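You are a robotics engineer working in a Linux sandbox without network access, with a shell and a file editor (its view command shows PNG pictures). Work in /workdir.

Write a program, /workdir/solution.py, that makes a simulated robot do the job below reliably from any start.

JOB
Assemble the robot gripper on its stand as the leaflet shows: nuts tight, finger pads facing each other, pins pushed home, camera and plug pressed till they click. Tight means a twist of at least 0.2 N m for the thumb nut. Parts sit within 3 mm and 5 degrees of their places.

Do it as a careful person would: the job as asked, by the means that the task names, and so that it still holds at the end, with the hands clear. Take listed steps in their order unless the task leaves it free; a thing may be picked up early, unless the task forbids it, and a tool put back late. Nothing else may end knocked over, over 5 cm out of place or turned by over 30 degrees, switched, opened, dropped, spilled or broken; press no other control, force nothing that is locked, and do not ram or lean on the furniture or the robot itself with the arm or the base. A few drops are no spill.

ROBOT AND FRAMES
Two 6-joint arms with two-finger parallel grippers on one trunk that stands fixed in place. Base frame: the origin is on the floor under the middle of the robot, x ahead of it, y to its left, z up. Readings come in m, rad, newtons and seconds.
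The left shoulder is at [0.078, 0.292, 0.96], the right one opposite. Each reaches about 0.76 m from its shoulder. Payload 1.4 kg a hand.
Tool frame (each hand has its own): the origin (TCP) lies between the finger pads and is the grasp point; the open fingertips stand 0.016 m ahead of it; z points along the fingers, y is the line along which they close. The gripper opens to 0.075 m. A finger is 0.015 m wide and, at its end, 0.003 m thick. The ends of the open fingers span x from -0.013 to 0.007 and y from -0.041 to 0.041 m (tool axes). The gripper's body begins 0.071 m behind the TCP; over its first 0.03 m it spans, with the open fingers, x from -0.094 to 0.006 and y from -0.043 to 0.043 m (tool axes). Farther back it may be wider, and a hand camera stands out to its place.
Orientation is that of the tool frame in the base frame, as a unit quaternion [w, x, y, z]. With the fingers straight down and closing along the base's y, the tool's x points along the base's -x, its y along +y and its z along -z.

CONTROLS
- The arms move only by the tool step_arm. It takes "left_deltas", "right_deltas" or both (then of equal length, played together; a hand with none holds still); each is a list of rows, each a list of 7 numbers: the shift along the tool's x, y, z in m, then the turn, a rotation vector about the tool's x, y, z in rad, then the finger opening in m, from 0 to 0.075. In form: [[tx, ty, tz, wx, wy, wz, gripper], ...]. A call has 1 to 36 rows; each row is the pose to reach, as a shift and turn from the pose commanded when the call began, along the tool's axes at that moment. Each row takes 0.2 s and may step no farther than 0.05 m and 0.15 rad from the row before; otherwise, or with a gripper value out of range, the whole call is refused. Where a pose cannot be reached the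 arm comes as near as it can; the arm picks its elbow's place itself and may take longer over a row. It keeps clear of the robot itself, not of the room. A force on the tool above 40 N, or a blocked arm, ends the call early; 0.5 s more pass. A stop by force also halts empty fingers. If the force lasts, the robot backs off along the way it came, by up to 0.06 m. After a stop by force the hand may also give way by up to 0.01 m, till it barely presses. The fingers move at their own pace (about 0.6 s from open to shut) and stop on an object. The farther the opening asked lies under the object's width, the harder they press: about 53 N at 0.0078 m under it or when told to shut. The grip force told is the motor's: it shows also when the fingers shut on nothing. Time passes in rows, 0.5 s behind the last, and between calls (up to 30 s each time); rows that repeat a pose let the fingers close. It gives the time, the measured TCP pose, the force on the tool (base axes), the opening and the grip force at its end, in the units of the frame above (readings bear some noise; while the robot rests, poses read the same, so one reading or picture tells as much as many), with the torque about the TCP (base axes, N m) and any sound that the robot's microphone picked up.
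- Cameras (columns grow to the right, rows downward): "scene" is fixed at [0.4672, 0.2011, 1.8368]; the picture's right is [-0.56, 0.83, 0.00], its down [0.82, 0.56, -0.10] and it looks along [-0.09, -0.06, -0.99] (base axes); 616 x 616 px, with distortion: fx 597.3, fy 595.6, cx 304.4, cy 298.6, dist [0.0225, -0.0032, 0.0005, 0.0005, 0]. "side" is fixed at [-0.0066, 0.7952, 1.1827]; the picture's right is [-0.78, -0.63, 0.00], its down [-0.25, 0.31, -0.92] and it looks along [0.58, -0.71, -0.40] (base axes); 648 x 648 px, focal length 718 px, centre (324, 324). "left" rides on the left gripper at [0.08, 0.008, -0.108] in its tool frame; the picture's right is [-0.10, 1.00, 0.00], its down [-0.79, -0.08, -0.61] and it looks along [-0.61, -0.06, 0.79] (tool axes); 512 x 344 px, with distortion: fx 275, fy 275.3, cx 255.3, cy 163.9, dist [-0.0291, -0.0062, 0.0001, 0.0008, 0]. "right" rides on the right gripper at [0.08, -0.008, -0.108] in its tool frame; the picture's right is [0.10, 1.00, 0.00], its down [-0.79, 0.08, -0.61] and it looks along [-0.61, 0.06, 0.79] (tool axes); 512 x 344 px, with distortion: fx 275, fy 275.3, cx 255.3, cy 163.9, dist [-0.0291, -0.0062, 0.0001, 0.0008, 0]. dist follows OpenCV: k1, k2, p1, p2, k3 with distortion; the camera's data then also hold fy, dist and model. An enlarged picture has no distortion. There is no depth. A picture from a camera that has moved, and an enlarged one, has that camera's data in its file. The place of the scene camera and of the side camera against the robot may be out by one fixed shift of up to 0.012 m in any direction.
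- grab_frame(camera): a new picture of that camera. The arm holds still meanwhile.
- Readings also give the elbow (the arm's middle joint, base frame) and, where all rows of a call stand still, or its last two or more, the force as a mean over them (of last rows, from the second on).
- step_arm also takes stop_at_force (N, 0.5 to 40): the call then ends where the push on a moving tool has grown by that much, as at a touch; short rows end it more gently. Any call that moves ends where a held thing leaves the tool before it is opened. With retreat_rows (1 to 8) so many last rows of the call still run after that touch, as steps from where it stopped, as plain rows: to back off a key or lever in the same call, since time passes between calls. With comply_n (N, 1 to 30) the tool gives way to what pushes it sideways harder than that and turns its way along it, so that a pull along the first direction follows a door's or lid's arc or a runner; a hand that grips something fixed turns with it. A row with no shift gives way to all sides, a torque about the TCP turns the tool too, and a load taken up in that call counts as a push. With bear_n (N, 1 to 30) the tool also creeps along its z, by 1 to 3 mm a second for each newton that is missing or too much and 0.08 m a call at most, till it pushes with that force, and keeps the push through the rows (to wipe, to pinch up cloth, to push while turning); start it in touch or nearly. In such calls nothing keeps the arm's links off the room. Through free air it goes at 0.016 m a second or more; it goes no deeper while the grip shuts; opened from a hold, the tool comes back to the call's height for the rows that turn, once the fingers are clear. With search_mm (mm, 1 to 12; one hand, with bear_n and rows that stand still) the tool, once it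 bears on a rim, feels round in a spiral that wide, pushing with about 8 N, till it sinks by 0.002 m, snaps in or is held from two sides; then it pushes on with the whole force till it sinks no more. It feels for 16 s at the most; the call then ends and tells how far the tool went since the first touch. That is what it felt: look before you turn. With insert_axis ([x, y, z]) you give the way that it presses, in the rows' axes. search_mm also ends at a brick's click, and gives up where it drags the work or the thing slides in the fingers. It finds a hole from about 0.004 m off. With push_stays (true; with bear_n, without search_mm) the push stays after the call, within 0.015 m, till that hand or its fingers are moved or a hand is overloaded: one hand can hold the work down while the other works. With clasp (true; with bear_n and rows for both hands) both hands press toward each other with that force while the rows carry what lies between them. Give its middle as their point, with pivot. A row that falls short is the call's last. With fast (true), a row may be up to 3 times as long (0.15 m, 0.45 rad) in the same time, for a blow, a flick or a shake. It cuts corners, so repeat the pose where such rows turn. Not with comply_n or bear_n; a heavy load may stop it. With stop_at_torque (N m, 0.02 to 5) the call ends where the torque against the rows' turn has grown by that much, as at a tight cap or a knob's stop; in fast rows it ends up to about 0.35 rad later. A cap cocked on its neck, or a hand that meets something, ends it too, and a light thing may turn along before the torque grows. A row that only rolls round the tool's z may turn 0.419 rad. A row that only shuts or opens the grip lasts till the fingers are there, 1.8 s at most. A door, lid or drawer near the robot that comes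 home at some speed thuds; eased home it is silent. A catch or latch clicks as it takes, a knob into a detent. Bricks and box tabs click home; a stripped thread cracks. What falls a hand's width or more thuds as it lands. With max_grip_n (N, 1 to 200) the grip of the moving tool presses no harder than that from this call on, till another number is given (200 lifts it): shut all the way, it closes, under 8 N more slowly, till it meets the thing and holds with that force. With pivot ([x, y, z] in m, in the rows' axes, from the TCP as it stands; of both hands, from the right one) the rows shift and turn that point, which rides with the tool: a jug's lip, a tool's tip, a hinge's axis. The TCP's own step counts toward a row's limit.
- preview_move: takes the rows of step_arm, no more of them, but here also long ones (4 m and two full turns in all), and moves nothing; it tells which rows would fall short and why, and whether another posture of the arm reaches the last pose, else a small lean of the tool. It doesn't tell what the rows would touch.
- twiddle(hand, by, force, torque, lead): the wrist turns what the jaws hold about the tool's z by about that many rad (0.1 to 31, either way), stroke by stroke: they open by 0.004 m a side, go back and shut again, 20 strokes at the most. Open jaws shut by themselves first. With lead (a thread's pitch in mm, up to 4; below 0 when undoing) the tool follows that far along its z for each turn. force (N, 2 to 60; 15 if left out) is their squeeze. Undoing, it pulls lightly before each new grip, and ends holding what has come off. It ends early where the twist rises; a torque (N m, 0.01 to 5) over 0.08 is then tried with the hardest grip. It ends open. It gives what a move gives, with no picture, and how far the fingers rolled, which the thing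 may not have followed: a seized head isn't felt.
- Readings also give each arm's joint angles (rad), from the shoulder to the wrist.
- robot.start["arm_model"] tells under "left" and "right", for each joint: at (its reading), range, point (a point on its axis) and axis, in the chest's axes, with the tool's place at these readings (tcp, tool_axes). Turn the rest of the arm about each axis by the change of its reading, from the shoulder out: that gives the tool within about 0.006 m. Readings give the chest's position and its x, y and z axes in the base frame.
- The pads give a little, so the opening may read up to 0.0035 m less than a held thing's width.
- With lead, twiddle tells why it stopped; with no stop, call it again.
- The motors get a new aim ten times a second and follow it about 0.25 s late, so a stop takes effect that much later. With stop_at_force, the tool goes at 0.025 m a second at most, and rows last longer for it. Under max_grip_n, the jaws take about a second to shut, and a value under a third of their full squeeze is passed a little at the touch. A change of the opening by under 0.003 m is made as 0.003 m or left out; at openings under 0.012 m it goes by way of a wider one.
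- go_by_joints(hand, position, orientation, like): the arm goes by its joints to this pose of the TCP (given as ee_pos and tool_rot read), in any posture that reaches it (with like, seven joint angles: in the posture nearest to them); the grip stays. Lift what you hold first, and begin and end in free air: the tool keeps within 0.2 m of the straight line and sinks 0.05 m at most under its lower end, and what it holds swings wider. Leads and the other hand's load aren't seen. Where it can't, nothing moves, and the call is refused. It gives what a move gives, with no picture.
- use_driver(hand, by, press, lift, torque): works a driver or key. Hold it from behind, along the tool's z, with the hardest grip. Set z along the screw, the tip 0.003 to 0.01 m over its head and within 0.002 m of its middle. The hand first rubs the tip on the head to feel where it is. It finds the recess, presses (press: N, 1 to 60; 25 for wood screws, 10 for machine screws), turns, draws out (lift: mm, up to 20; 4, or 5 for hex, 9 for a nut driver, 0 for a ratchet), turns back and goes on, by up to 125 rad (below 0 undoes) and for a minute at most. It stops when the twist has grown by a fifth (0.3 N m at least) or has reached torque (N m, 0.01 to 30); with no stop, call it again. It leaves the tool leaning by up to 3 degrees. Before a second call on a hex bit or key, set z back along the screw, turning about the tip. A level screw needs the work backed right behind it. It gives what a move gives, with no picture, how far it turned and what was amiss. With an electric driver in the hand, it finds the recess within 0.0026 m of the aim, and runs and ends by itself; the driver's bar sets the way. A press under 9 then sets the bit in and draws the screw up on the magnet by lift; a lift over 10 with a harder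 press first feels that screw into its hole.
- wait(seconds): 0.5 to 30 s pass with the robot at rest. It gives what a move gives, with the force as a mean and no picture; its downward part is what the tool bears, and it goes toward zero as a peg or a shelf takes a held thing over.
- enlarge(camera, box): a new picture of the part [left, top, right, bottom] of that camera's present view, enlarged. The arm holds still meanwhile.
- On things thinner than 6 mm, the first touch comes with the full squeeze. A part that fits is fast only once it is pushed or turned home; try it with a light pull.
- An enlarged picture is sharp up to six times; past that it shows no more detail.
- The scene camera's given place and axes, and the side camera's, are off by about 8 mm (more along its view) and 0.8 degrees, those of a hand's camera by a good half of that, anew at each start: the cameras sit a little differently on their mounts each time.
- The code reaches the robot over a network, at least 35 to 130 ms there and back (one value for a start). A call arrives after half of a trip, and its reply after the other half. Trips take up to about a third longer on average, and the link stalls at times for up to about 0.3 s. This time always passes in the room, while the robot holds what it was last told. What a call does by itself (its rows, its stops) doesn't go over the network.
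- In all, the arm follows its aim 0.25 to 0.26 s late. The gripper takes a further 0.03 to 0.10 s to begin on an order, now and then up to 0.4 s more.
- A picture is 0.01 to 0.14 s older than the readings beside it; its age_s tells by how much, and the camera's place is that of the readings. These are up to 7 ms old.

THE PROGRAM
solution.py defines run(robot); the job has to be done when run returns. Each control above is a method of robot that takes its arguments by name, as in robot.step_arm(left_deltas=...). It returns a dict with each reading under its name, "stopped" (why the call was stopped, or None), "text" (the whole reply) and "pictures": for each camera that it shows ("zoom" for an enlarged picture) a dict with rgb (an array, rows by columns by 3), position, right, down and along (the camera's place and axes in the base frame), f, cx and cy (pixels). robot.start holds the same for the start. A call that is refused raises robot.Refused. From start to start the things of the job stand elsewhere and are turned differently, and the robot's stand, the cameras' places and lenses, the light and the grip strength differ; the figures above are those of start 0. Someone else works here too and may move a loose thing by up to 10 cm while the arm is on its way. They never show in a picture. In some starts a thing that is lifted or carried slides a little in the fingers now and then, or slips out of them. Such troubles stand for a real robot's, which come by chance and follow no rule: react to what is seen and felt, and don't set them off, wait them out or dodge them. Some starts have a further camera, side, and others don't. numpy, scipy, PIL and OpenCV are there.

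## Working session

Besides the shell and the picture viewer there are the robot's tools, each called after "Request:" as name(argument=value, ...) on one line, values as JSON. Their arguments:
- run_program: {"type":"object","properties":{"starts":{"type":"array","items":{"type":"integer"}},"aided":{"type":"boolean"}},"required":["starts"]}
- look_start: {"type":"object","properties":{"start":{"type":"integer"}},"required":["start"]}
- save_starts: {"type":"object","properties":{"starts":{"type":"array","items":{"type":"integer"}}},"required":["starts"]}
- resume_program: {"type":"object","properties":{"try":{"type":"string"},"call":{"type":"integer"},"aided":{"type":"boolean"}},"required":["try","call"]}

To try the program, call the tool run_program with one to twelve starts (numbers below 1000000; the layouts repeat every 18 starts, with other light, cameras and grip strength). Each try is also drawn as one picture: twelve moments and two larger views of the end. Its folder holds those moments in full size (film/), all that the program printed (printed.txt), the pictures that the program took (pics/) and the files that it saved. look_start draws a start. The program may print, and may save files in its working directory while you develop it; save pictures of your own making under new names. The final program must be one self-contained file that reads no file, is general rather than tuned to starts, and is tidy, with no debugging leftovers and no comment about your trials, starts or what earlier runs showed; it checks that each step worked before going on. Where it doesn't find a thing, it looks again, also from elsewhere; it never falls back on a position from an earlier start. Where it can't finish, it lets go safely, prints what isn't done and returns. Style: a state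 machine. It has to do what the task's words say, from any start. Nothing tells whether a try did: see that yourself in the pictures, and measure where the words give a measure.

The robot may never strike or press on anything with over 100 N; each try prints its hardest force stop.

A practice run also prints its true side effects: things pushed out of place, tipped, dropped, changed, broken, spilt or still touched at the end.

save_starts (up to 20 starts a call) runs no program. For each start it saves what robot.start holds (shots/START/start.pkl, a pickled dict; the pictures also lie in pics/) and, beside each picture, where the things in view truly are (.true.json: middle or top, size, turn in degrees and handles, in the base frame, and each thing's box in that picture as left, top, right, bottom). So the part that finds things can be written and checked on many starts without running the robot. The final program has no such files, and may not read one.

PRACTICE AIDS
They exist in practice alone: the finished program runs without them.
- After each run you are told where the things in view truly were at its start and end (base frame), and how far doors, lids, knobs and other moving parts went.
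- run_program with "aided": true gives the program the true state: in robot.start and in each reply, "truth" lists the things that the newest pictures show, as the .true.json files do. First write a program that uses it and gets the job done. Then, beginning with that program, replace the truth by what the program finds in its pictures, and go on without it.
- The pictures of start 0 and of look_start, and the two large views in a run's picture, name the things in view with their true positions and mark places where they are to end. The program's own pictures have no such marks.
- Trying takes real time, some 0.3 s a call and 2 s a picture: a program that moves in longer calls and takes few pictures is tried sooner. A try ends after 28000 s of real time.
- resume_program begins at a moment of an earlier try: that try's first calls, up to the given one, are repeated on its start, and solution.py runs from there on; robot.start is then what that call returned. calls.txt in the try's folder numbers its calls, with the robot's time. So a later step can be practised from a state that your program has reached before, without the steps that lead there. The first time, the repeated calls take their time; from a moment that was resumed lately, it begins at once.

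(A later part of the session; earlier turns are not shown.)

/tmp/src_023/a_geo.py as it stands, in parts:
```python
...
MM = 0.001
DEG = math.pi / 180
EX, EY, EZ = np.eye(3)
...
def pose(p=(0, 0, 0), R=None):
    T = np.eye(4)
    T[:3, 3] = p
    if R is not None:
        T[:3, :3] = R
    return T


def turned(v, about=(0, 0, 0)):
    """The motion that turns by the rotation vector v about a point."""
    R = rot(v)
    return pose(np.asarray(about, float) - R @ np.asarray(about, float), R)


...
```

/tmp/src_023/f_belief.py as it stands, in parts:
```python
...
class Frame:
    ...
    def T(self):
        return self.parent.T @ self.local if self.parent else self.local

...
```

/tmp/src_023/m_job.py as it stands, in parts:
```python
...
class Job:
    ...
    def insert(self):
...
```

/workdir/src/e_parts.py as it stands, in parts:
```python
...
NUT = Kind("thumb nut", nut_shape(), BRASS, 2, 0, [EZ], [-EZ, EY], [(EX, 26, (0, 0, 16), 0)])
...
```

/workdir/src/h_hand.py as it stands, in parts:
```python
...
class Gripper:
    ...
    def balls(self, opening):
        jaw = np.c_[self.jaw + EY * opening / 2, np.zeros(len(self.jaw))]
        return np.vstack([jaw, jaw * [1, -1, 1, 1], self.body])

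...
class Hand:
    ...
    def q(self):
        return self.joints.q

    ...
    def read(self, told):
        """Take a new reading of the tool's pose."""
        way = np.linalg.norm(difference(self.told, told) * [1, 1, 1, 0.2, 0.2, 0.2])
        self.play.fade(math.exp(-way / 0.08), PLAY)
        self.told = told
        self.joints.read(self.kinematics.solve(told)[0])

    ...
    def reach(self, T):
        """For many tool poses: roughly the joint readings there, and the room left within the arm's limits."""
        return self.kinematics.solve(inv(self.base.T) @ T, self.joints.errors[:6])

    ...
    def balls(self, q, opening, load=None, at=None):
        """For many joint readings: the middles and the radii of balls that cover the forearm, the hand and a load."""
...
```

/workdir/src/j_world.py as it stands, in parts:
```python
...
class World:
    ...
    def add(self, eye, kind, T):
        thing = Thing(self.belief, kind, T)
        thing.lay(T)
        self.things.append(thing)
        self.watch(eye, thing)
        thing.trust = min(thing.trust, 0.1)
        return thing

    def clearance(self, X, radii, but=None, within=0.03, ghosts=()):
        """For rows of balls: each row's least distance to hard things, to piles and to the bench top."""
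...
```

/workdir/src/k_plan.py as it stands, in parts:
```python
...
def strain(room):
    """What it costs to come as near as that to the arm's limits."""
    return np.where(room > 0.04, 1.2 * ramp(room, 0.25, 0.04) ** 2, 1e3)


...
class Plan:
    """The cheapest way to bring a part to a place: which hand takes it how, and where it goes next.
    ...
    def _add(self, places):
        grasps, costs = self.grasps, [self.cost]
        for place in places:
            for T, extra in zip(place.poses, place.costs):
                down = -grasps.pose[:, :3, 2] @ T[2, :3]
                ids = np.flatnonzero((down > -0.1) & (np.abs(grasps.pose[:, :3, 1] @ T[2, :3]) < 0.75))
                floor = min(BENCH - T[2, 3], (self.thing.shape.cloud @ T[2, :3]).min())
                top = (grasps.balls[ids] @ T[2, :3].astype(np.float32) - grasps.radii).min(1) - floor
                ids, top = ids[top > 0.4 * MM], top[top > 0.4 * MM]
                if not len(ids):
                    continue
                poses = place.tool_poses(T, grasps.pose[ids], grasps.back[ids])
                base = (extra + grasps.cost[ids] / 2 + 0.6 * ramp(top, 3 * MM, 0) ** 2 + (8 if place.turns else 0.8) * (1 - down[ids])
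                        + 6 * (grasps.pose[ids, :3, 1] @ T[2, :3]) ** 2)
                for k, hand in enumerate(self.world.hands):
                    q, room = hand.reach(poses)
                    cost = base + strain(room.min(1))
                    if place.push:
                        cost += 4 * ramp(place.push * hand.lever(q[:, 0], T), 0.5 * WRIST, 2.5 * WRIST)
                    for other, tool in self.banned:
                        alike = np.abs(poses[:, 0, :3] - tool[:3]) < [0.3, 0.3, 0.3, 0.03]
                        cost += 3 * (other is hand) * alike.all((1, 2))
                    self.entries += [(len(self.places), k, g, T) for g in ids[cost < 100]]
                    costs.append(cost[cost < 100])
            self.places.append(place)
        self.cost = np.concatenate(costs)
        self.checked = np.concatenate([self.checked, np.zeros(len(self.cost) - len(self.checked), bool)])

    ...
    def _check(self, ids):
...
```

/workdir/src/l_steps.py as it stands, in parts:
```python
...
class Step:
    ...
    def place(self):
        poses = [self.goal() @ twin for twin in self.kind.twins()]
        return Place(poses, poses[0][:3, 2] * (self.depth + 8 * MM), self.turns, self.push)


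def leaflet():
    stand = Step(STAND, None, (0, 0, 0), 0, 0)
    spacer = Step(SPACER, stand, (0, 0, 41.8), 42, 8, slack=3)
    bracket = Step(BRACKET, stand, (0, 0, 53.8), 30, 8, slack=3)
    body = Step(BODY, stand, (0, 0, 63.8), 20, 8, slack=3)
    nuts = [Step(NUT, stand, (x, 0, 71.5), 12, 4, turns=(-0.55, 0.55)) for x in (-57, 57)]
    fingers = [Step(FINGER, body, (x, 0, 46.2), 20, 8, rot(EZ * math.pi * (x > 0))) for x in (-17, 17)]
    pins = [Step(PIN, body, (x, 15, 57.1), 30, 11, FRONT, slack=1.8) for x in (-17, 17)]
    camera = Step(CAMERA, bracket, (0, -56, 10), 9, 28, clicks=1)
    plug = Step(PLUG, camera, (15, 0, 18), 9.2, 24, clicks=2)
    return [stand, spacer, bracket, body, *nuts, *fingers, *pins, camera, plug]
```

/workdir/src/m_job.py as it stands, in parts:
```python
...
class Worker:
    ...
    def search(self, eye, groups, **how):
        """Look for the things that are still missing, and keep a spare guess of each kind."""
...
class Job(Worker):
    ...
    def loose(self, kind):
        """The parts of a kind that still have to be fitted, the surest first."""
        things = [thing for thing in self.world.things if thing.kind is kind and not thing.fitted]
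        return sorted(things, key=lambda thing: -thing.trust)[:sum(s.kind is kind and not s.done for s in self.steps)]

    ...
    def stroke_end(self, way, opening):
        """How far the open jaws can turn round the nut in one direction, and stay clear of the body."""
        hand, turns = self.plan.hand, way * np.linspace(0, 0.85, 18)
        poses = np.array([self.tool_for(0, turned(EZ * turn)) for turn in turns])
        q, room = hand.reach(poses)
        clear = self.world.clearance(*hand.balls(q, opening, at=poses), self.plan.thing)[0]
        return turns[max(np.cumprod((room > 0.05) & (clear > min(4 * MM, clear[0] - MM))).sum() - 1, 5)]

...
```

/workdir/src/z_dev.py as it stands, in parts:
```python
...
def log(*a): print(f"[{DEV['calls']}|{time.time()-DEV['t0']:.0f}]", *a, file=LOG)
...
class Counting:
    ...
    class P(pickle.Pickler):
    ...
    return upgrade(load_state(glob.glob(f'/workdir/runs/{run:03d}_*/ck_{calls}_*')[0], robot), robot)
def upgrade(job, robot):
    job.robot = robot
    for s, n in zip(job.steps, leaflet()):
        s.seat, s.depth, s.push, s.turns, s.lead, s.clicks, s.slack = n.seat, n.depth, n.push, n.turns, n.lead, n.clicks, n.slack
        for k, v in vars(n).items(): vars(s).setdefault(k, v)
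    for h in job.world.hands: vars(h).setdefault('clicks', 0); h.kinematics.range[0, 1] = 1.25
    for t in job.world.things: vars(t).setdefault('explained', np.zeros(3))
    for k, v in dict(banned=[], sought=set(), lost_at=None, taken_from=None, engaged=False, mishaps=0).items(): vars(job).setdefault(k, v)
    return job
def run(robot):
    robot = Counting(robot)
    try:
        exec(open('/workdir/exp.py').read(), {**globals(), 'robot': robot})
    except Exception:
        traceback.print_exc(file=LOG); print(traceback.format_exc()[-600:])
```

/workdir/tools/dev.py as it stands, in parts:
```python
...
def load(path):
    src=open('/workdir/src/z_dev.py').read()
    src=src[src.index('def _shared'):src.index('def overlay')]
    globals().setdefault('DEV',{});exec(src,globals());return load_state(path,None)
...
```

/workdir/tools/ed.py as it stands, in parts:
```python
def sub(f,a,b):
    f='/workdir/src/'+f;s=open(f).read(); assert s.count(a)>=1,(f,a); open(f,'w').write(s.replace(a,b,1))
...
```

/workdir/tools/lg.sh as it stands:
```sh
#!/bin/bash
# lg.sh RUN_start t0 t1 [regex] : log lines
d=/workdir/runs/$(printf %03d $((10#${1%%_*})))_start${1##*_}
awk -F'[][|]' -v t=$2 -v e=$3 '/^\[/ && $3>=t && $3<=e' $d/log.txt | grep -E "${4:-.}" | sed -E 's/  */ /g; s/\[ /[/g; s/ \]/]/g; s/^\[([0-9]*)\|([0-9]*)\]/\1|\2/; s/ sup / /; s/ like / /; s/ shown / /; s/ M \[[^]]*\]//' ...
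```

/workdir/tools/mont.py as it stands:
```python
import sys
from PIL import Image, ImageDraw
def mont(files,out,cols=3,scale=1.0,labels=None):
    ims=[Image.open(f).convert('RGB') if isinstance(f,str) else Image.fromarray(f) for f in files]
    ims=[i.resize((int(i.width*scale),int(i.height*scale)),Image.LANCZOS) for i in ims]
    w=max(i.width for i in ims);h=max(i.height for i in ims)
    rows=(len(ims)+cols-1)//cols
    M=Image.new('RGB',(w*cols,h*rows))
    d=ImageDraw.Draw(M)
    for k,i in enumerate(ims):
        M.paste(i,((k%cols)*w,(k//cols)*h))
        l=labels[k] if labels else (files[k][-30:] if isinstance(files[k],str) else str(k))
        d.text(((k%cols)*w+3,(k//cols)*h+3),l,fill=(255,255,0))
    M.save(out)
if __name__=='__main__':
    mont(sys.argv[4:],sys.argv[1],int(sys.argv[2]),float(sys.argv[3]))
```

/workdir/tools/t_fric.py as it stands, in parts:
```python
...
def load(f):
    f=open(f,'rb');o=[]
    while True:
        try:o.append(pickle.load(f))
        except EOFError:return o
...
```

```bash
cd /workdir && W=220 tools/lg.sh 35_26 671 730 "mv|at |MISHAP|PLAN|servo" | tail -22
```

```text
489|696 mv l 2 [1.3 -2.1 -4.4 1. 1.1 -0.2 0.] F [0.8, -0.1, 2.2] o 25.1 53.1 
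489|696 at ease [-0.4 0.4 6.6 0.1 0.2 0.2]
489|696 at range -31.512678732195273 45.83662361046586
490|698 mv l 5 [1.3 -1. 7.9 -11.7 -0.6 30.3 0.] F [-9.5, 1.0, -2.2] o 0.0 40.9 STOP stopped in row 5 (left hand): the force on the tool passed its limit at 60 N (the readings are from after the stop); the commanded pose 
490|698 MISHAP the thumb nut has left the hand
491|700 mv l 3 [0.5 -0.2 -3. 0. 0.1 0.4 6.] F [0.53, 0.19, -3.23] o 6.0 0.1 stops so far: 1, the hardest at 60 N
492|701 mv l 6 [29.5 17.6 -31.9 -4.2 7.9 -8. 6.] F [-2.7, 1.2, -2.2] o 6.0 0.1 left hand out of reach, approached as far as the arm can: row 6 (row 6: joint 4 at its end (1 is at the shoulder); short by 0.007 m and 0.0 r
492|701 MISHAP the arm could not follow
493|701 mv l 3 [-2.9 1. -22.7 -0.4 0.1 -0.1 6.] F [-4.4, 1.0, -2.3] o 6.0 0.1 left hand out of reach, approached as far as the arm can: row 1 (row 1: joint 4 at its end (1 is at the shoulder); short by 0.004 m and 0.0 ra
493|701 MISHAP the arm could not follow
494|702 mv l 3 [-2.9 1. -22.7 -0.4 0.1 -0.1 6.] F [7.2, -1.2, -2.1] o 6.0 0.1 left hand out of reach, approached as far as the arm can: row 1 (row 1: joint 4 at its end (1 is at the shoulder); short by 0.004 m and 0.0 ra
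494|702 MISHAP the arm could not follow
495|702 mv l 3 [-2.9 1. -22.7 -0.4 0.1 -0.1 6.] F [-3.6, 0.1, -2.9] o 6.0 0.1 left hand out of reach, approached as far as the arm can: row 1 (row 1: joint 4 at its end (1 is at the shoulder); short by 0.005 m and 0.0 ra
495|702 MISHAP the arm could not follow
496|703 mv l 3 [-2.9 1. -22.7 -0.4 0.1 -0.1 6.] F [6.8, -0.8, -1.8] o 6.0 0.1 left hand out of reach, approached as far as the arm can: row 1 (row 1: joint 4 at its end (1 is at the shoulder); short by 0.005 m and 0.0 ra
496|703 MISHAP the arm could not follow
497|704 mv l 3 [-2.9 1. -22.7 -0.4 0.1 -0.1 6.] F [-2.0, -0.8, -3.0] o 6.0 0.1 left hand out of reach, approached as far as the arm can: row 1 (row 1: joint 4 at its end (1 is at the shoulder); short by 0.004 m and 0.0 r
497|704 MISHAP the arm could not follow
498|704 mv l 3 [-2.9 1. -22.7 -0.4 0.1 -0.1 6.] F [-2.5, -1.1, -1.8] o 6.0 0.1 left hand out of reach, approached as far as the arm can: row 1 (row 1: joint 4 at its end (1 is at the shoulder); short by 0.004 m and 0.0 r
498|704 MISHAP the arm could not follow
499|705 mv l 3 [-2.9 1. -22.7 -0.4 0.1 -0.1 6.] F [9.0, -1.1, -2.1] o 6.0 0.0 left hand out of reach, approached as far as the arm can: row 1 (row 1: joint 4 at its end (1 is at the shoulder); short by 0.005 m and 0.0 ra
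499|705 MISHAP the arm could not follow
```

```bash
cd /workdir && cat > tools/nut.py <<'EOF'
import sys,re
r,s=sys.argv[1].split('_');t0,t1=map(int,sys.argv[2:4])
num=lambda x:[float(v) for v in re.findall(r'-?\d+\.?\d*',x)]
back=''
for l in open(f'/workdir/runs/{int(r):03d}_start{s}/log.txt'):
    m=re.match(r'\[(\d+)\|(\d+)\] (.*)',l)
    if not m or not t0<=int(m[2])<=t1: continue
    b=m[3]
    if ' mv ' in b: F=num(b.split(' F ')[1].split(']')[0]);M=num(b.split(' M ')[1].split(']')[0]);row=re.search(r'in row (\d+)',b);o=b.split('] o ')[1].split()[0]
    if b.startswith('at range'): print(m[2],'range',[round(v) for v in num(b)])
    if b.startswith('at back'): back=f"{num(b)[:3]} F{F} Mz{M[2]}"
    if b.startswith('at stroke'): v=num(b);print(m[2],back,'->',int(v[0]),'STOP'+row[1] if row else '',v[1:4],'F',F,'M',M,o)
EOF
python3 tools/nut.py 35_25 760 945 | tr -d ','; python3 tools/nut.py 35_25 660 700 | tr -d ','
```

```text
764 range [-29 43]
770 [-2.2 4.2 1.7] F[-3.2 -0.4 -0.5] Mz0.0 -> 72  [1.6 -3.1 -7.5] F [-0.9 -0.9 1.3] M [0.03 0.16 0.0] 25.1
774 [2.3 -3.4 -2.3] F[-1.0 -0.9 -1.2] Mz-0.01 -> 5 STOP5 [4.6 -1.1 -4.8] F [-2.3 0.2 0.4] M [-0.02 0.22 -0.05] 24.8
778 [0.9 -4.6 -2.0] F[-2.1 -1.7 -0.4] Mz-0.06 -> 72  [0.9 -4.4 -3.2] F [7.0 1.5 -0.4] M [-0.14 0.27 0.07] 24.6
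783 [0.9 -2.5 -4.0] F[11.5 4.1 -1.1] Mz0.03 -> 2 STOP4 [1.7 1.7 -5.0] F [9.1 2.7 2.0] M [-0.2 0.4 -0.04] 25.1
785 [-0.3 -3.7 0.9] F[-10.2 -3.9 0.1] Mz-0.08 -> 4 STOP5 [1.1 -1.3 -0.6] F [6.3 2.1 1.4] M [-0.15 0.35 -0.02] 24.9
802 range [-29 43]
809 [1.7 -2.3 0.9] F[-10.5 -3.2 -2.3] Mz-0.08 -> 6 STOP5 [4.8 -2.6 -2.4] F [8.7 3.8 1.2] M [-0.19 0.26 -0.08] 25.1
812 [1.3 -2.3 -1.0] F[-2.6 -0.2 -0.6] Mz-0.01 -> 6 STOP5 [4.6 -2.0 -5.4] F [3.2 2.0 0.2] M [-0.04 0.17 -0.04] 24.9
830 range [-29 43]
836 [-0.1 0.1 -3.5] F[-5.4 -3.0 -0.3] Mz0.02 -> 72  [1.9 -1.7 -5.1] F [1.4 0.8 -1.3] M [0.09 0.05 -0.03] 24.6
842 [2.5 -3.3 -5.5] F[-9.7 -4.4 -1.6] Mz0.05 -> 6 STOP5 [3.2 0.8 -5.1] F [3.5 2.4 -0.2] M [-0.1 0.34 -0.04] 25.1
845 [-3.0 2.6 2.7] F[-9.6 -3.2 -0.3] Mz-0.05 -> 72  [-0.1 -1.6 -5.5] F [-3.0 -2.4 0.3] M [0.03 -0.06 0.08] 25.1
850 [1.2 -4.0 -1.2] F[-6.1 -2.1 -0.5] Mz-0.02 -> 5 STOP5 [3.0 0.8 -1.3] F [-2.2 0.4 0.1] M [-0.06 0.28 -0.03] 24.6
854 [-1.1 0.5 2.8] F[-5.2 -0.9 0.3] Mz-0.05 -> 72  [1.0 -3.5 -2.6] F [4.1 1.7 1.6] M [-0.17 0.11 0.09] 24.6
860 [1.5 -3.8 -4.1] F[-1.7 -0.9 -1.5] Mz0.01 -> 6 STOP5 [3.2 -1.1 -6.0] F [-1.0 1.3 0.1] M [-0.07 0.32 -0.07] 25.1
862 [1.4 -3.6 -2.3] F[8.5 3.6 -1.6] Mz-0.02 -> 5 STOP5 [2.6 0.4 -3.7] F [-0.9 0.5 0.0] M [-0.08 0.27 -0.04] 25.1
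881 range [-29 43]
886 [2.2 -2.6 -3.1] F[-7.1 -1.8 0.3] Mz0.02 -> 1 STOP4 [3.7 3.0 -2.9] F [-3.4 -0.7 0.0] M [-0.18 0.22 -0.02] 24.6
888 [0.1 -1.8 2.3] F[-10.4 -3.9 0.6] Mz-0.04 -> 6 STOP5 [8.0 -11.7 -11.9] F [1.0 0.7 -0.2] M [-0.06 0.23 -0.05] 24.6
905 range [-32 43]
910 [2.0 -2.6 -3.8] F[-9.6 -4.7 -1.3] Mz-0.06 -> 4 STOP5 [4.4 -3.1 -8.6] F [7.9 1.7 3.1] M [-0.18 0.25 0.04] 25.1
913 [2.9 -1.7 -3.4] F[10.6 4.7 -0.4] Mz-0.01 -> 3 STOP4 [5.4 1.9 -5.3] F [-3.8 -0.2 0.0] M [-0.1 0.19 -0.05] 25.2
928 range [-26 43]
933 [1.3 -1.1 -1.9] F[10.6 5.0 0.0] Mz0.0 -> 2 STOP4 [2.2 2.0 -2.9] F [-2.6 -0.4 0.4] M [-0.11 0.3 -0.01] 25.1
936 [2.3 -2.1 0.2] F[-0.5 -0.2 -0.7] Mz0.0 -> 5 STOP5 [5.8 -2.0 -4.6] F [-2.1 -0.4 0.0] M [-0.06 0.14 -0.02] 25.1
663  -> 77  [-0.3 -0.0 -0.9] F [4.7 -1.4 0.5] M [0.13 0.03 -0.02] 24.6
672 [-0.2 -0.3 0.8] F[1.1 -0.6 -1.1] Mz-0.08 -> 77  [-1.1 0.7 0.2] F [8.4 -1.7 0.0] M [0.19 0.25 -0.01] 24.6
681 [-0.5 -0.5 -0.4] F[-0.7 0.0 0.4] Mz-0.05 -> 77  [-3.0 1.0 0.0] F [7.3 -1.5 -0.5] M [0.22 0.21 0.07] 24.9
689 [0.9 0.4 -0.6] F[0.6 0.9 -1.2] Mz-0.05 -> 77  [-0.1 -1.3 -1.3] F [3.1 -0.6 0.3] M [0.09 0.1 0.1] 24.6
696 [-0.3 -0.2 0.5] F[0.0 0.1 0.2] Mz-0.05 -> 63 STOP11 [-0.1 -0.2 -0.2] F [5.4 0.1 0.4] M [0.25 0.1 -0.09] 25.1
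699 [-0.9 -0.2 -0.7] F[5.3 -1.4 -0.5] Mz-0.1 -> 6 STOP5 [0.0 -0.8 -1.0] F [2.1 -0.2 2.0] M [0.1 -0.08 -0.1] 24.9
```

```bash
cd /workdir && cat src/b_kin.py; cat > tools/mv.py <<'EOF'
import sys,pickle,numpy as np
np.set_printoptions(precision=3,suppress=True,linewidth=200)
r,s=sys.argv[1].split('_');a,b=map(int,sys.argv[2:4])
f=open(f'/workdir/runs/{int(r):03d}_start{s}/moves.pkl','rb')
while True:
    try: m=pickle.load(f)
    except EOFError: break
    if a<=m['call']<=b: print(m['call'],m['hand'][0],'q',m['q'],'aim-q',((m['aims'][-1]-m['q'])*1e3).round().astype(int),'sag',(m['sag']*1e3).round().astype(int))
EOF
python3 tools/mv.py 35_26 486 494; grep -n "passed its limit" runs/035_start26/log.txt | cut -c150-700; grep -E "^ *(48[89]|49[01])" runs/035_start26/calls.txt | cut -c1-600
```

```text
# ---------------------------------------------------------------- kinematics

class Kinematics:
    """Closed-form kinematics of one arm, with its sizes taken from the robot's arm model."""

    JOINTS = [0, 1, 3, 4, 5, 6]
    INWARD = 1.25

    def __init__(self, model, chest):
        P = np.array(model["point"]) + chest
        A = np.array(model["axis"])
        at = np.array(model["at"])
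        tool = np.array(model["tool_axes"]).T
        self.range = np.array(model["range"])[self.JOINTS]
        self.range[0, 1] = min(self.range[0, 1], self.INWARD)
        self.foot = P[0]
        self.side = float(np.sign(A[0][2]))
        self.shoulder = (np.hypot(*(P[1] - P[0])[:2]), P[1][2])
        self.upper = np.linalg.norm(P[3] - P[1])
        self.fore = np.linalg.norm(P[4] - P[3])
        out = np.array([math.cos(self.side * at[0]), math.sin(self.side * at[0]), 0])
        self.crook = at[1] + at[3] - math.atan2((P[4] - P[3]) @ out, (P[4] - P[3])[2])
        wrist = P[5] + A[5] * ((P[6] - P[5]) @ A[5])
        self.link = np.linalg.norm(wrist - P[4])
        self.reach = tool.T @ (np.array(model["tcp"]) + chest - wrist)

    def frames(self, q):
        """Shoulder, elbow, wrist pitch point, wrist centre and tool pose for joint angles."""
        q0, q1, q2, q3, q4, q5 = np.moveaxis(np.asarray(q, float)[..., None], -2, 0)
        c, s = np.cos(self.side * q0), np.sin(self.side * q0)
        out, across = EX * c + EY * s, EY * c - EX * s

        def way(a):
            return out * np.sin(a) + EZ * np.cos(a)

        shoulder = np.array([*self.foot[:2], self.shoulder[1]]) + out * self.shoulder[0]
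        elbow = shoulder + self.upper * way(q1)
        pitch = elbow + self.fore * way(q1 + q2 - self.crook)
        link, x = way(q1 + q2 + q3), way(q1 + q2 + q3 + math.pi / 2)
        wrist = pitch + self.link * link
        z = link * np.sin(q4) + self.side * across * np.cos(q4)
        y = across * np.sin(q4) - self.side * link * np.cos(q4)
        c, s = np.cos(self.side * q5), np.sin(self.side * q5)
        T = np.zeros(z.shape[:-1] + (4, 4))
        T[..., :3, :3] = np.stack([c * x + s * y, c * y - s * x, z], -1)
        T[..., :3, 3], T[..., 3, 3] = wrist + T[..., :3, :3] @ self.reach, 1
        return shoulder, elbow, pitch, wrist, T

    def jacobian(self, q):
        """How the tool moves in its own frame with each joint."""
        T, *others = self.frames(q + 1e-5 * np.eye(7, 6, -1))[-1]
        return np.array([difference(T, other) for other in others]).T * 1e5

    def solve(self, T, offsets=0.0):
        """Joint angles for tool poses, and how far inside its limits the arm stays (rad; below 0: out of reach)."""
        R = T[..., :3, :3]
        wrist = T[..., :3, 3] - R @ self.reach - [*self.foot[:2], self.shoulder[1]]
        az = np.arctan2(wrist[..., 1], wrist[..., 0])
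        c, s = np.cos(az), np.sin(az)
        total = np.arctan2(R[..., 0, 2] * c + R[..., 1, 2] * s, R[..., 2, 2]) % (2 * math.pi)
        q4 = np.arccos(np.clip(self.side * (R[..., 1, 2] * c - R[..., 0, 2] * s), -1, 1))
        r = np.hypot(wrist[..., 0], wrist[..., 1]) - self.shoulder[0] - self.link * np.sin(total)
        h = wrist[..., 2] - self.link * np.cos(total)
        k = (r * r + h * h - self.upper ** 2 - self.fore ** 2) / (2 * self.upper * self.fore)
        bend = np.arccos(np.clip(k, -1, 1))
        q1 = np.arctan2(r, h) - np.arctan2(self.fore * np.sin(bend), self.upper + self.fore * np.cos(bend))
        q2 = bend + self.crook
        x = np.stack([c * np.cos(total), s * np.cos(total), -np.sin(total)], -1)
        q5 = self.side * np.arctan2(-(x * R[..., 1]).sum(-1), (x * R[..., 0]).sum(-1))
        q = np.stack([self.side * az, q1, q2, total - q1 - q2, q4, q5], -1) - offsets
        room = np.minimum(q - self.range[:, 0], self.range[:, 1] - q).min(-1)
        return q, np.minimum(room, np.where(k < 1, bend - 0.2, 0.8 - k))
486 l q [0.096 0.896 1.217 1.075 1.256 1.16 ] aim-q [-4  1 -9 11 -7 -9] sag [ -1   2 -17  17  -4 -10]
487 l q [0.095 0.902 1.227 1.062 1.255 1.159] aim-q [ -3   9  -8   8  -8 -14] sag [ -1   2 -15  16  -5 -11]
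488 l q [0.103 0.909 1.233 1.049 1.264 1.161] aim-q [ -4  17  -7   6  14 -16] sag [ -1   2 -15  16  -5 -11]
489 l q [0.098 0.906 1.236 1.046 1.259 1.163] aim-q [ -6  14 -10   9  -5 -17] sag [ -1   2 -15  16  -5 -11]
491 l q [0.17  1.17  0.711 1.303 1.38  0.684] aim-q [   1   97 -243   -3   21 -116] sag [ -1   2 -15  16  -5 -11]
 hand): the force on the tool passed its limit at 60 N (the readings are from after the stop); the commanded pose is now the measured one the left forearm leant on something, up to 5 N stops so far: 1, the hardest at 60 N
488 501.7 s step_arm
489 502.7 s step_arm
490 504.5 s step_arm
491 505.7 s step_arm
```

```bash
cd /workdir && grep -n "leant" runs/03[3-5]*/log.txt | sed -E 's/:[0-9]+:(\[[0-9|]*\]).*(the [a-z]* [a-z ]* leant[^.]*N).*/ \1 \2/' | cut -c1-150 | head -20; cat > /tmp/t.py <<'EOF'
import sys; sys.path.insert(0,'/workdir/tools')
def log(*a): pass
exec(open('/workdir/tools/dev.py').read())
import re
job=load(glob.glob('/workdir/runs/035_start26/ck_*_end.pkl')[0]);K=job.world.hands[0].kinematics
print(K.crook,K.range,K.upper,K.fore)
for d in sorted(glob.glob('/workdir/runs/03[45]_*')):
    mv={}
    try: f=open(d+'/moves.pkl','rb')
    except: continue
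    while True:
        try: m=pickle.load(f);mv[m['call']]=m
        except: break
    cur=None;res=[]
    for l in open(d+'/log.txt'):
        m=re.match(r'\[(\d+)\|(\d+)\] (.*)',l)
        if not m: continue
        if m[3].startswith('STATE screw'): cur=dict(t=m[2],lo=[],hi=[],e=[],st=0);res.append(cur)
        if m[3].startswith('at stroke'):
            c=mv[int(m[1])];cur['h']=c['hand'][0];cur['lo'].append(c['q'][2]-K.crook);cur['hi'].append(c['before'][1][2]-K.crook);cur['st']+='True' in m[3]
            cur['e'].append(np.linalg.norm([float(v) for v in re.findall(r'-?\d+\.\d*',m[3])[:3]]))
    print(d[-10:],' | '.join(f"{c['h']} n{len(c['lo'])} st{c['st']} {np.median(c['lo']):.2f}-{np.median(c['hi']):.2f} e{np.median(c['e']):.1f}" for c in res[:3] if c['lo']))
EOF
python3 /tmp/t.py
```

```text
runs/035_start26/log.txt [490|698] the left forearm leant on something, up to 5 N stops so far: 1, the hardest at 60 N
0.24007871166872174 [[-2.583  1.25 ]
 [-1.536  2.059]
 [ 0.035  3.054]
 [-1.536  1.536]
 [ 0.035  3.107]
 [-2.059  2.059]] 0.2639974242298588 0.25224973736358974
034_start1 r n25 st2 1.38-0.90 e1.5 | l n25 st2 0.84-1.82 e1.5
034_start2 r n26 st3 1.64-1.11 e1.6 | l n19 st0 0.66-1.09 e1.3
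034_start3 r n25 st2 1.23-0.44 e1.6 | l n34 st5 0.35-1.48 e12.2
034_start4 l n8 st0 0.98-1.59 e1.5 | r n21 st1 0.92-0.42 e1.4 | r n5 st3 0.94-0.43 e2.4
35_start20 
35_start22 l n35 st3 0.78-1.44 e2.2 | r n6 st3 0.87-0.22 e8.1 | r n4 st3 0.46-0.21 e10.6
35_start23 l n32 st3 0.66-1.40 e1.7 | l n32 st2 0.74-0.72 e1.7
35_start24 l n31 st2 0.36-1.35 e2.2 | r n25 st2 1.85-0.95 e2.7
35_start25 l n29 st2 0.28-1.54 e3.0 | r n5 st3 0.56-0.39 e5.5 | r n2 st2 0.60-0.39 e6.7
35_start26 l n27 st2 0.94-0.42 e3.5
35_start27 r n33 st2 1.81-1.56 e1.1 | l n35 st0 0.44-1.61 e19.5 | r n16 st2 0.36-0.37 e2.5
```

```bash
cd /workdir && cat > /tmp/e.py <<'EOF'
import sys; sys.path.insert(0,'/workdir/tools')
from ed import *
sub('b_kin.py','''        """Joint angles for tool poses, and how far inside its limits the arm stays (rad; below 0: out of reach)."""''',
'''        """Joint angles for tool poses, and how far inside its limits the arm stays (rad; below 0: out of reach).

        A nearly straight elbow counts as a limit too, since the arm then neither moves nor feels well.
        """''')
sub('b_kin.py','np.where(k < 1, bend - 0.2, 0.8 - k))','np.where(k < 1, np.minimum(bend, q[..., 2] - self.crook) - 0.25, 0.75 - k) / 2)')
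sub('k_plan.py','cost = base + strain(room.min(1))','cost = base + strain(room.min(1)) * (8 if place.turns else 3 if place.push else 1)')
sub('l_steps.py','turns=(-0.55, 0.55)','turns=(-0.45, 0.45)')
sub('m_job.py','(room > 0.05) & (clear > min(4 * MM, clear[0] - MM))','(room > min(0.2, room[0] - 0.03)) & (clear > min(4 * MM, clear[0] - MM))')
EOF
python3 /tmp/e.py; cat > /tmp/t.py <<'EOF'
import sys; sys.path.insert(0,'/workdir/tools')
def log(*a): pass
exec(open('/workdir/tools/dev.py').read())
src=open('/workdir/src/z_dev.py').read();exec(src[src.index('def upgrade'):src.index('def run(')])
for run in sys.argv[1:]:
  seen=set()
  for f in sorted(glob.glob(f'/workdir/runs/{run}/ck_*'),key=lambda f:int(f.split('ck_')[1].split('_')[0])):
    job=upgrade(load(f),None);w=job.world
    n=sum(s.done for s in job.steps)
    if n!=4 or n in seen: continue
    seen.add(n)
    for step in job.steps[4:6]:
        p=min((Plan(w,t,step) for t in job.loose(NUT)),key=lambda p:p.total)
        if p.total==np.inf: print(run,'none');continue
        ids=np.array([k for k,e in enumerate(p.entries) if e[0]==1]);ids=ids[np.argsort(p.cost[ids])]
        for k in range(0,min(len(ids),3000),50):
            un=ids[k:k+50][~p.checked[ids[k:k+50]]]
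            if len(un) and p.cost[un].min()<p.cost[ids][p.checked[ids]].min(): p._check(un)
        k=ids[p.checked[ids]][p.cost[ids[p.checked[ids]]].argmin()];_,h,g,T=p.entries[k];h=w.hands[h];G=p.grasps.pose[g]
        turns=np.linspace(-.85,.85,35);P=np.array([T@turned(EZ*a)@G for a in turns]);q,room=h.reach(P)
        clear=w.clearance(*h.balls(q,.035,at=P),p.thing)[0]
        ok=(room>min(.2,room[17]-.03))&(clear>min(.004,clear[17]-.001));lo=17-(np.cumprod(ok[17::-1]).sum()-1);hi=17+np.cumprod(ok[17:]).sum()-1
        print(run[-2:],h.name[0],f'total {p.total:.1f} {p.final} seat {p.cost[k]:.1f} lean {math.degrees(math.acos(-P[17,2,2])):.0f} camup {P[17,2,0]:.1f} range {turns[lo]/DEG:.0f} {turns[hi]/DEG:.0f} bend',(q[[lo,17,hi],2]-.24).round(2),'clear',(clear[[lo,17,hi]]*1e3).round(1))
EOF
export OMP_NUM_THREADS=1; python3 /tmp/t.py 035_start22 035_start24 035_start25 035_start27 034_start2
```

```text
22 l total 2.1 True seat 1.6 lean 30 camup -0.5 range -26 37 bend [0.87 1.18 1.49] clear [8.2 8.2 4.6]
22 r total 6.6 True seat 2.3 lean 40 camup -0.6 range -43 29 bend [1.3  1.16 0.7 ] clear [4.3 7.9 7.9]
24 l total 2.8 True seat 2.2 lean 40 camup -0.6 range -29 43 bend [0.68 1.16 1.34] clear [8.2 8.2 4.4]
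24 r total 3.0 True seat 1.1 lean 10 camup 0.2 range -37 29 bend [1.38 1.   0.67] clear [7.7 7.8 4.2]
25 l total 3.2 True seat 2.5 lean 40 camup -0.6 range -26 46 bend [0.71 1.21 1.56] clear [8.2 8.2 4.1]
25 r total 3.7 True seat 2.8 lean 40 camup -0.6 range -34 34 bend [1.29 1.2  0.7 ] clear [4.1 7.7 7.7]
27 l total 11.9 True seat 6.4 lean 70 camup -0.9 range -26 26 bend [0.78 1.37 1.58] clear [8.2 7.6 4.7]
27 r total 1.9 True seat 1.4 lean 30 camup -0.5 range -37 37 bend [1.81 1.77 1.54] clear [4.2 8.3 4.2]
t2 l total 2.7 True seat 2.2 lean 40 camup -0.6 range -34 43 bend [0.72 1.27 1.42] clear [8.4 8.3 4.5]
t2 r total 1.6 True seat 1.4 lean 30 camup -0.5 range -37 29 bend [1.56 1.28 0.96] clear [4.4 8.5 8. ]
```

```bash
cd /workdir && tools/lg.sh 35_25 710 728 "mv|servo|MISHAP|PLAN" | tail -13; python3 tools/mv.py 35_25 527 531; echo; tools/lg.sh 35_25 1060 1071 "mv|servo|MISHAP|PLAN|STATE" | tail -8;  python3 tools/mv.py 35_25 931 934; echo;  tools/lg.sh 35_22 1570 1585 "mv|servo|MISHAP|PLAN|STATE" | tail -10;python3 tools/mv.py 35_22 1297 1300
```

```text
521|723 mv r 1 [0.3 0.3 0.5 -0.1 0.1 0.2 48.] F [-4.2, -1.7, 1.4] o 47.5 0.1 
522|724 servo [1.8 1.4 -0.2 -0.3 0.3 0.3]
523|724 mv r 1 [0.1 -2.5 -3.6 0.2 0. 0.3 48.] F [-4.0, -2.3, 0.4] o 47.5 0.1 
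524|725 mv r 1 [-5.3 0.2 0.3 0.3 -0.5 -1. 48.] F [-6.5, -3.4, 0.5] o 47.5 0.1 
525|725 mv r 1 [1.9 0.6 1. 0. 0. 0.4 48.] F [11.0, 3.2, -2.8] o 47.5 0.0 
526|725 mv r 1 [-1. -0.4 -0.2 0.1 -0.1 -0.5 48.] F [-7.0, -3.6, 0.4] o 47.5 0.1 
527|726 servo [-2.6 -0.6 -1.8 0. -0.6 -0.2]
528|726 mv r 1 [0.2 -2.8 -2.3 -0.1 -0.5 0.2 48.] F [8.3, 3.9, -1.8] o 47.5 0.0 
529|726 mv r 1 [4.7 3.5 4.7 -0.1 0.7 0.5 48.] F [-8.1, -2.3, 0.9] o 47.5 0.0 
530|727 mv r 1 [-6.4 -3.8 -6.7 0.1 -0.7 -0.4 48.] F [1.4, 0.9, -0.8] o 47.5 0.0 
531|727 mv r 1 [11.8 3.7 7.7 -0.5 0.8 1. 48.] F [-7.6, -2.1, 1.5] o 47.5 0.0 
531|727 MISHAP something holds the hand back
532|728 mv r 6 [-2.9 -4.3 -50.4 0. -0.2 -0.5 48.] F [-8.5, -3.5, 0.2] o 47.5 0.0 
528 r q [ 0.401  1.383  0.571  0.604  1.054 -0.698] aim-q [ 0  2 -4 -6 -2  9] sag [  1   7 -17   2  -5   7]
529 r q [ 0.406  1.388  0.602  0.58   1.065 -0.69 ] aim-q [  1   5 -30  16  -3   9] sag [  2   8 -13   0  -2   9]
530 r q [ 0.403  1.378  0.564  0.612  1.06  -0.698] aim-q [-2  6 -6 -2 -7 10] sag [  0   6 -21   7  -4   8]
531 r q [ 0.4    1.402  0.579  0.596  1.058 -0.692] aim-q [ 1 -2 -7  2 -2 12] sag [  0   9 -14   2  -4  10]

930|1062 servo [-3.1 1.1 8.1 -0.6 -0.3 -0.1]
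931|1064 mv l 1 [-6.3 1.5 11.3 -1. -0.7 -0.2 0.] F [8.8, 0.4, 5.2] o 16.9 60.0 
932|1066 mv l 1 [-1.7 1.8 3.2 -0.7 -0.3 -0.5 0.] F [6.7, -0.6, 4.2] o 16.9 60.1 
933|1068 mv l 1 [-0.4 -0.7 1.6 -0.1 -0.1 -0. 0.] F [1.3, 0.5, 5.2] o 16.9 60.2 
934|1070 mv l 1 [-1.2 0.6 2.7 -0.3 -0.2 -0.1 0.] F [1.4, 1.0, 5.5] o 16.9 59.9 
934|1070 MISHAP something holds the hand back
934|1070 STATE recover
931 l q [0.301 0.905 0.905 1.156 1.162 1.874] aim-q [ 7 15  0  5  3 -3] sag [ 2 -7 -3  6 -5 -8]
932 l q [0.302 0.902 0.91  1.153 1.163 1.879] aim-q [ 7 24 -4 15  5 -4] sag [ 4 -1 -3  7 -3 -6]
933 l q [0.301 0.905 0.907 1.155 1.162 1.878] aim-q [  9  28 -10  15   7  -3] sag [ 4  6 -5  9 -2 -6]
934 l q [0.302 0.905 0.909 1.153 1.162 1.88 ] aim-q [  9  34 -12  18   9  -4] sag [ 5 12 -5 10  1 -6]

1287|1573 STATE enter
1288|1574 mv l 2 [17.8 7.5 0.1 0.8 0.1 2.1 0.] F [-1.3, -1.4, 1.8] o 13.5 57.8 
1296|1579 servo [-2.1 -8.9 -0.4 0.9 -1.2 -2.5]
1297|1580 mv l 1 [1.7 -1.4 -1.8 0.1 -1. 0. 0.] F [-0.1, 0.7, 2.2] o 13.5 58.3 
1298|1582 mv l 1 [-0.8 -2.6 3.2 0. 0.4 -0.6 0.] F [-0.4, 1.3, -0.7] o 13.5 58.0 
1299|1583 mv l 1 [-2.6 1. -0.7 0.1 0.1 -0.3 0.] F [0.8, -2.5, -0.9] o 13.5 58.6 
1300|1584 mv l 1 [-2.8 -3.5 0.1 0.1 -0.1 -1.1 0.] F [-1.9, 0.3, 0.1] o 13.5 58.1 
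1300|1584 MISHAP something holds the hand back
1300|1584 STATE recover
1297 l q [ 0.897  0.653  2.141 -0.322  2.936  0.845] aim-q [  12    4   41 -108    0  -69] sag [ 11  -5  44 -60   3 -60]
1298 l q [ 0.892  0.658  2.129 -0.309  2.936  0.849] aim-q [   8    1   42 -121  -11  -74] sag [ 10  -4  39 -60  -2 -60]
1299 l q [ 0.892  0.656  2.14  -0.34   2.932  0.833] aim-q [  7 -11  39 -90 -10 -58] sag [ 10  -5  42 -60  -5 -60]
1300 l q [ 0.891  0.656  2.137 -0.326  2.932  0.849] aim-q [   7  -13   34 -104  -11  -66] sag [ 10  -5  39 -60  -6 -58]
```

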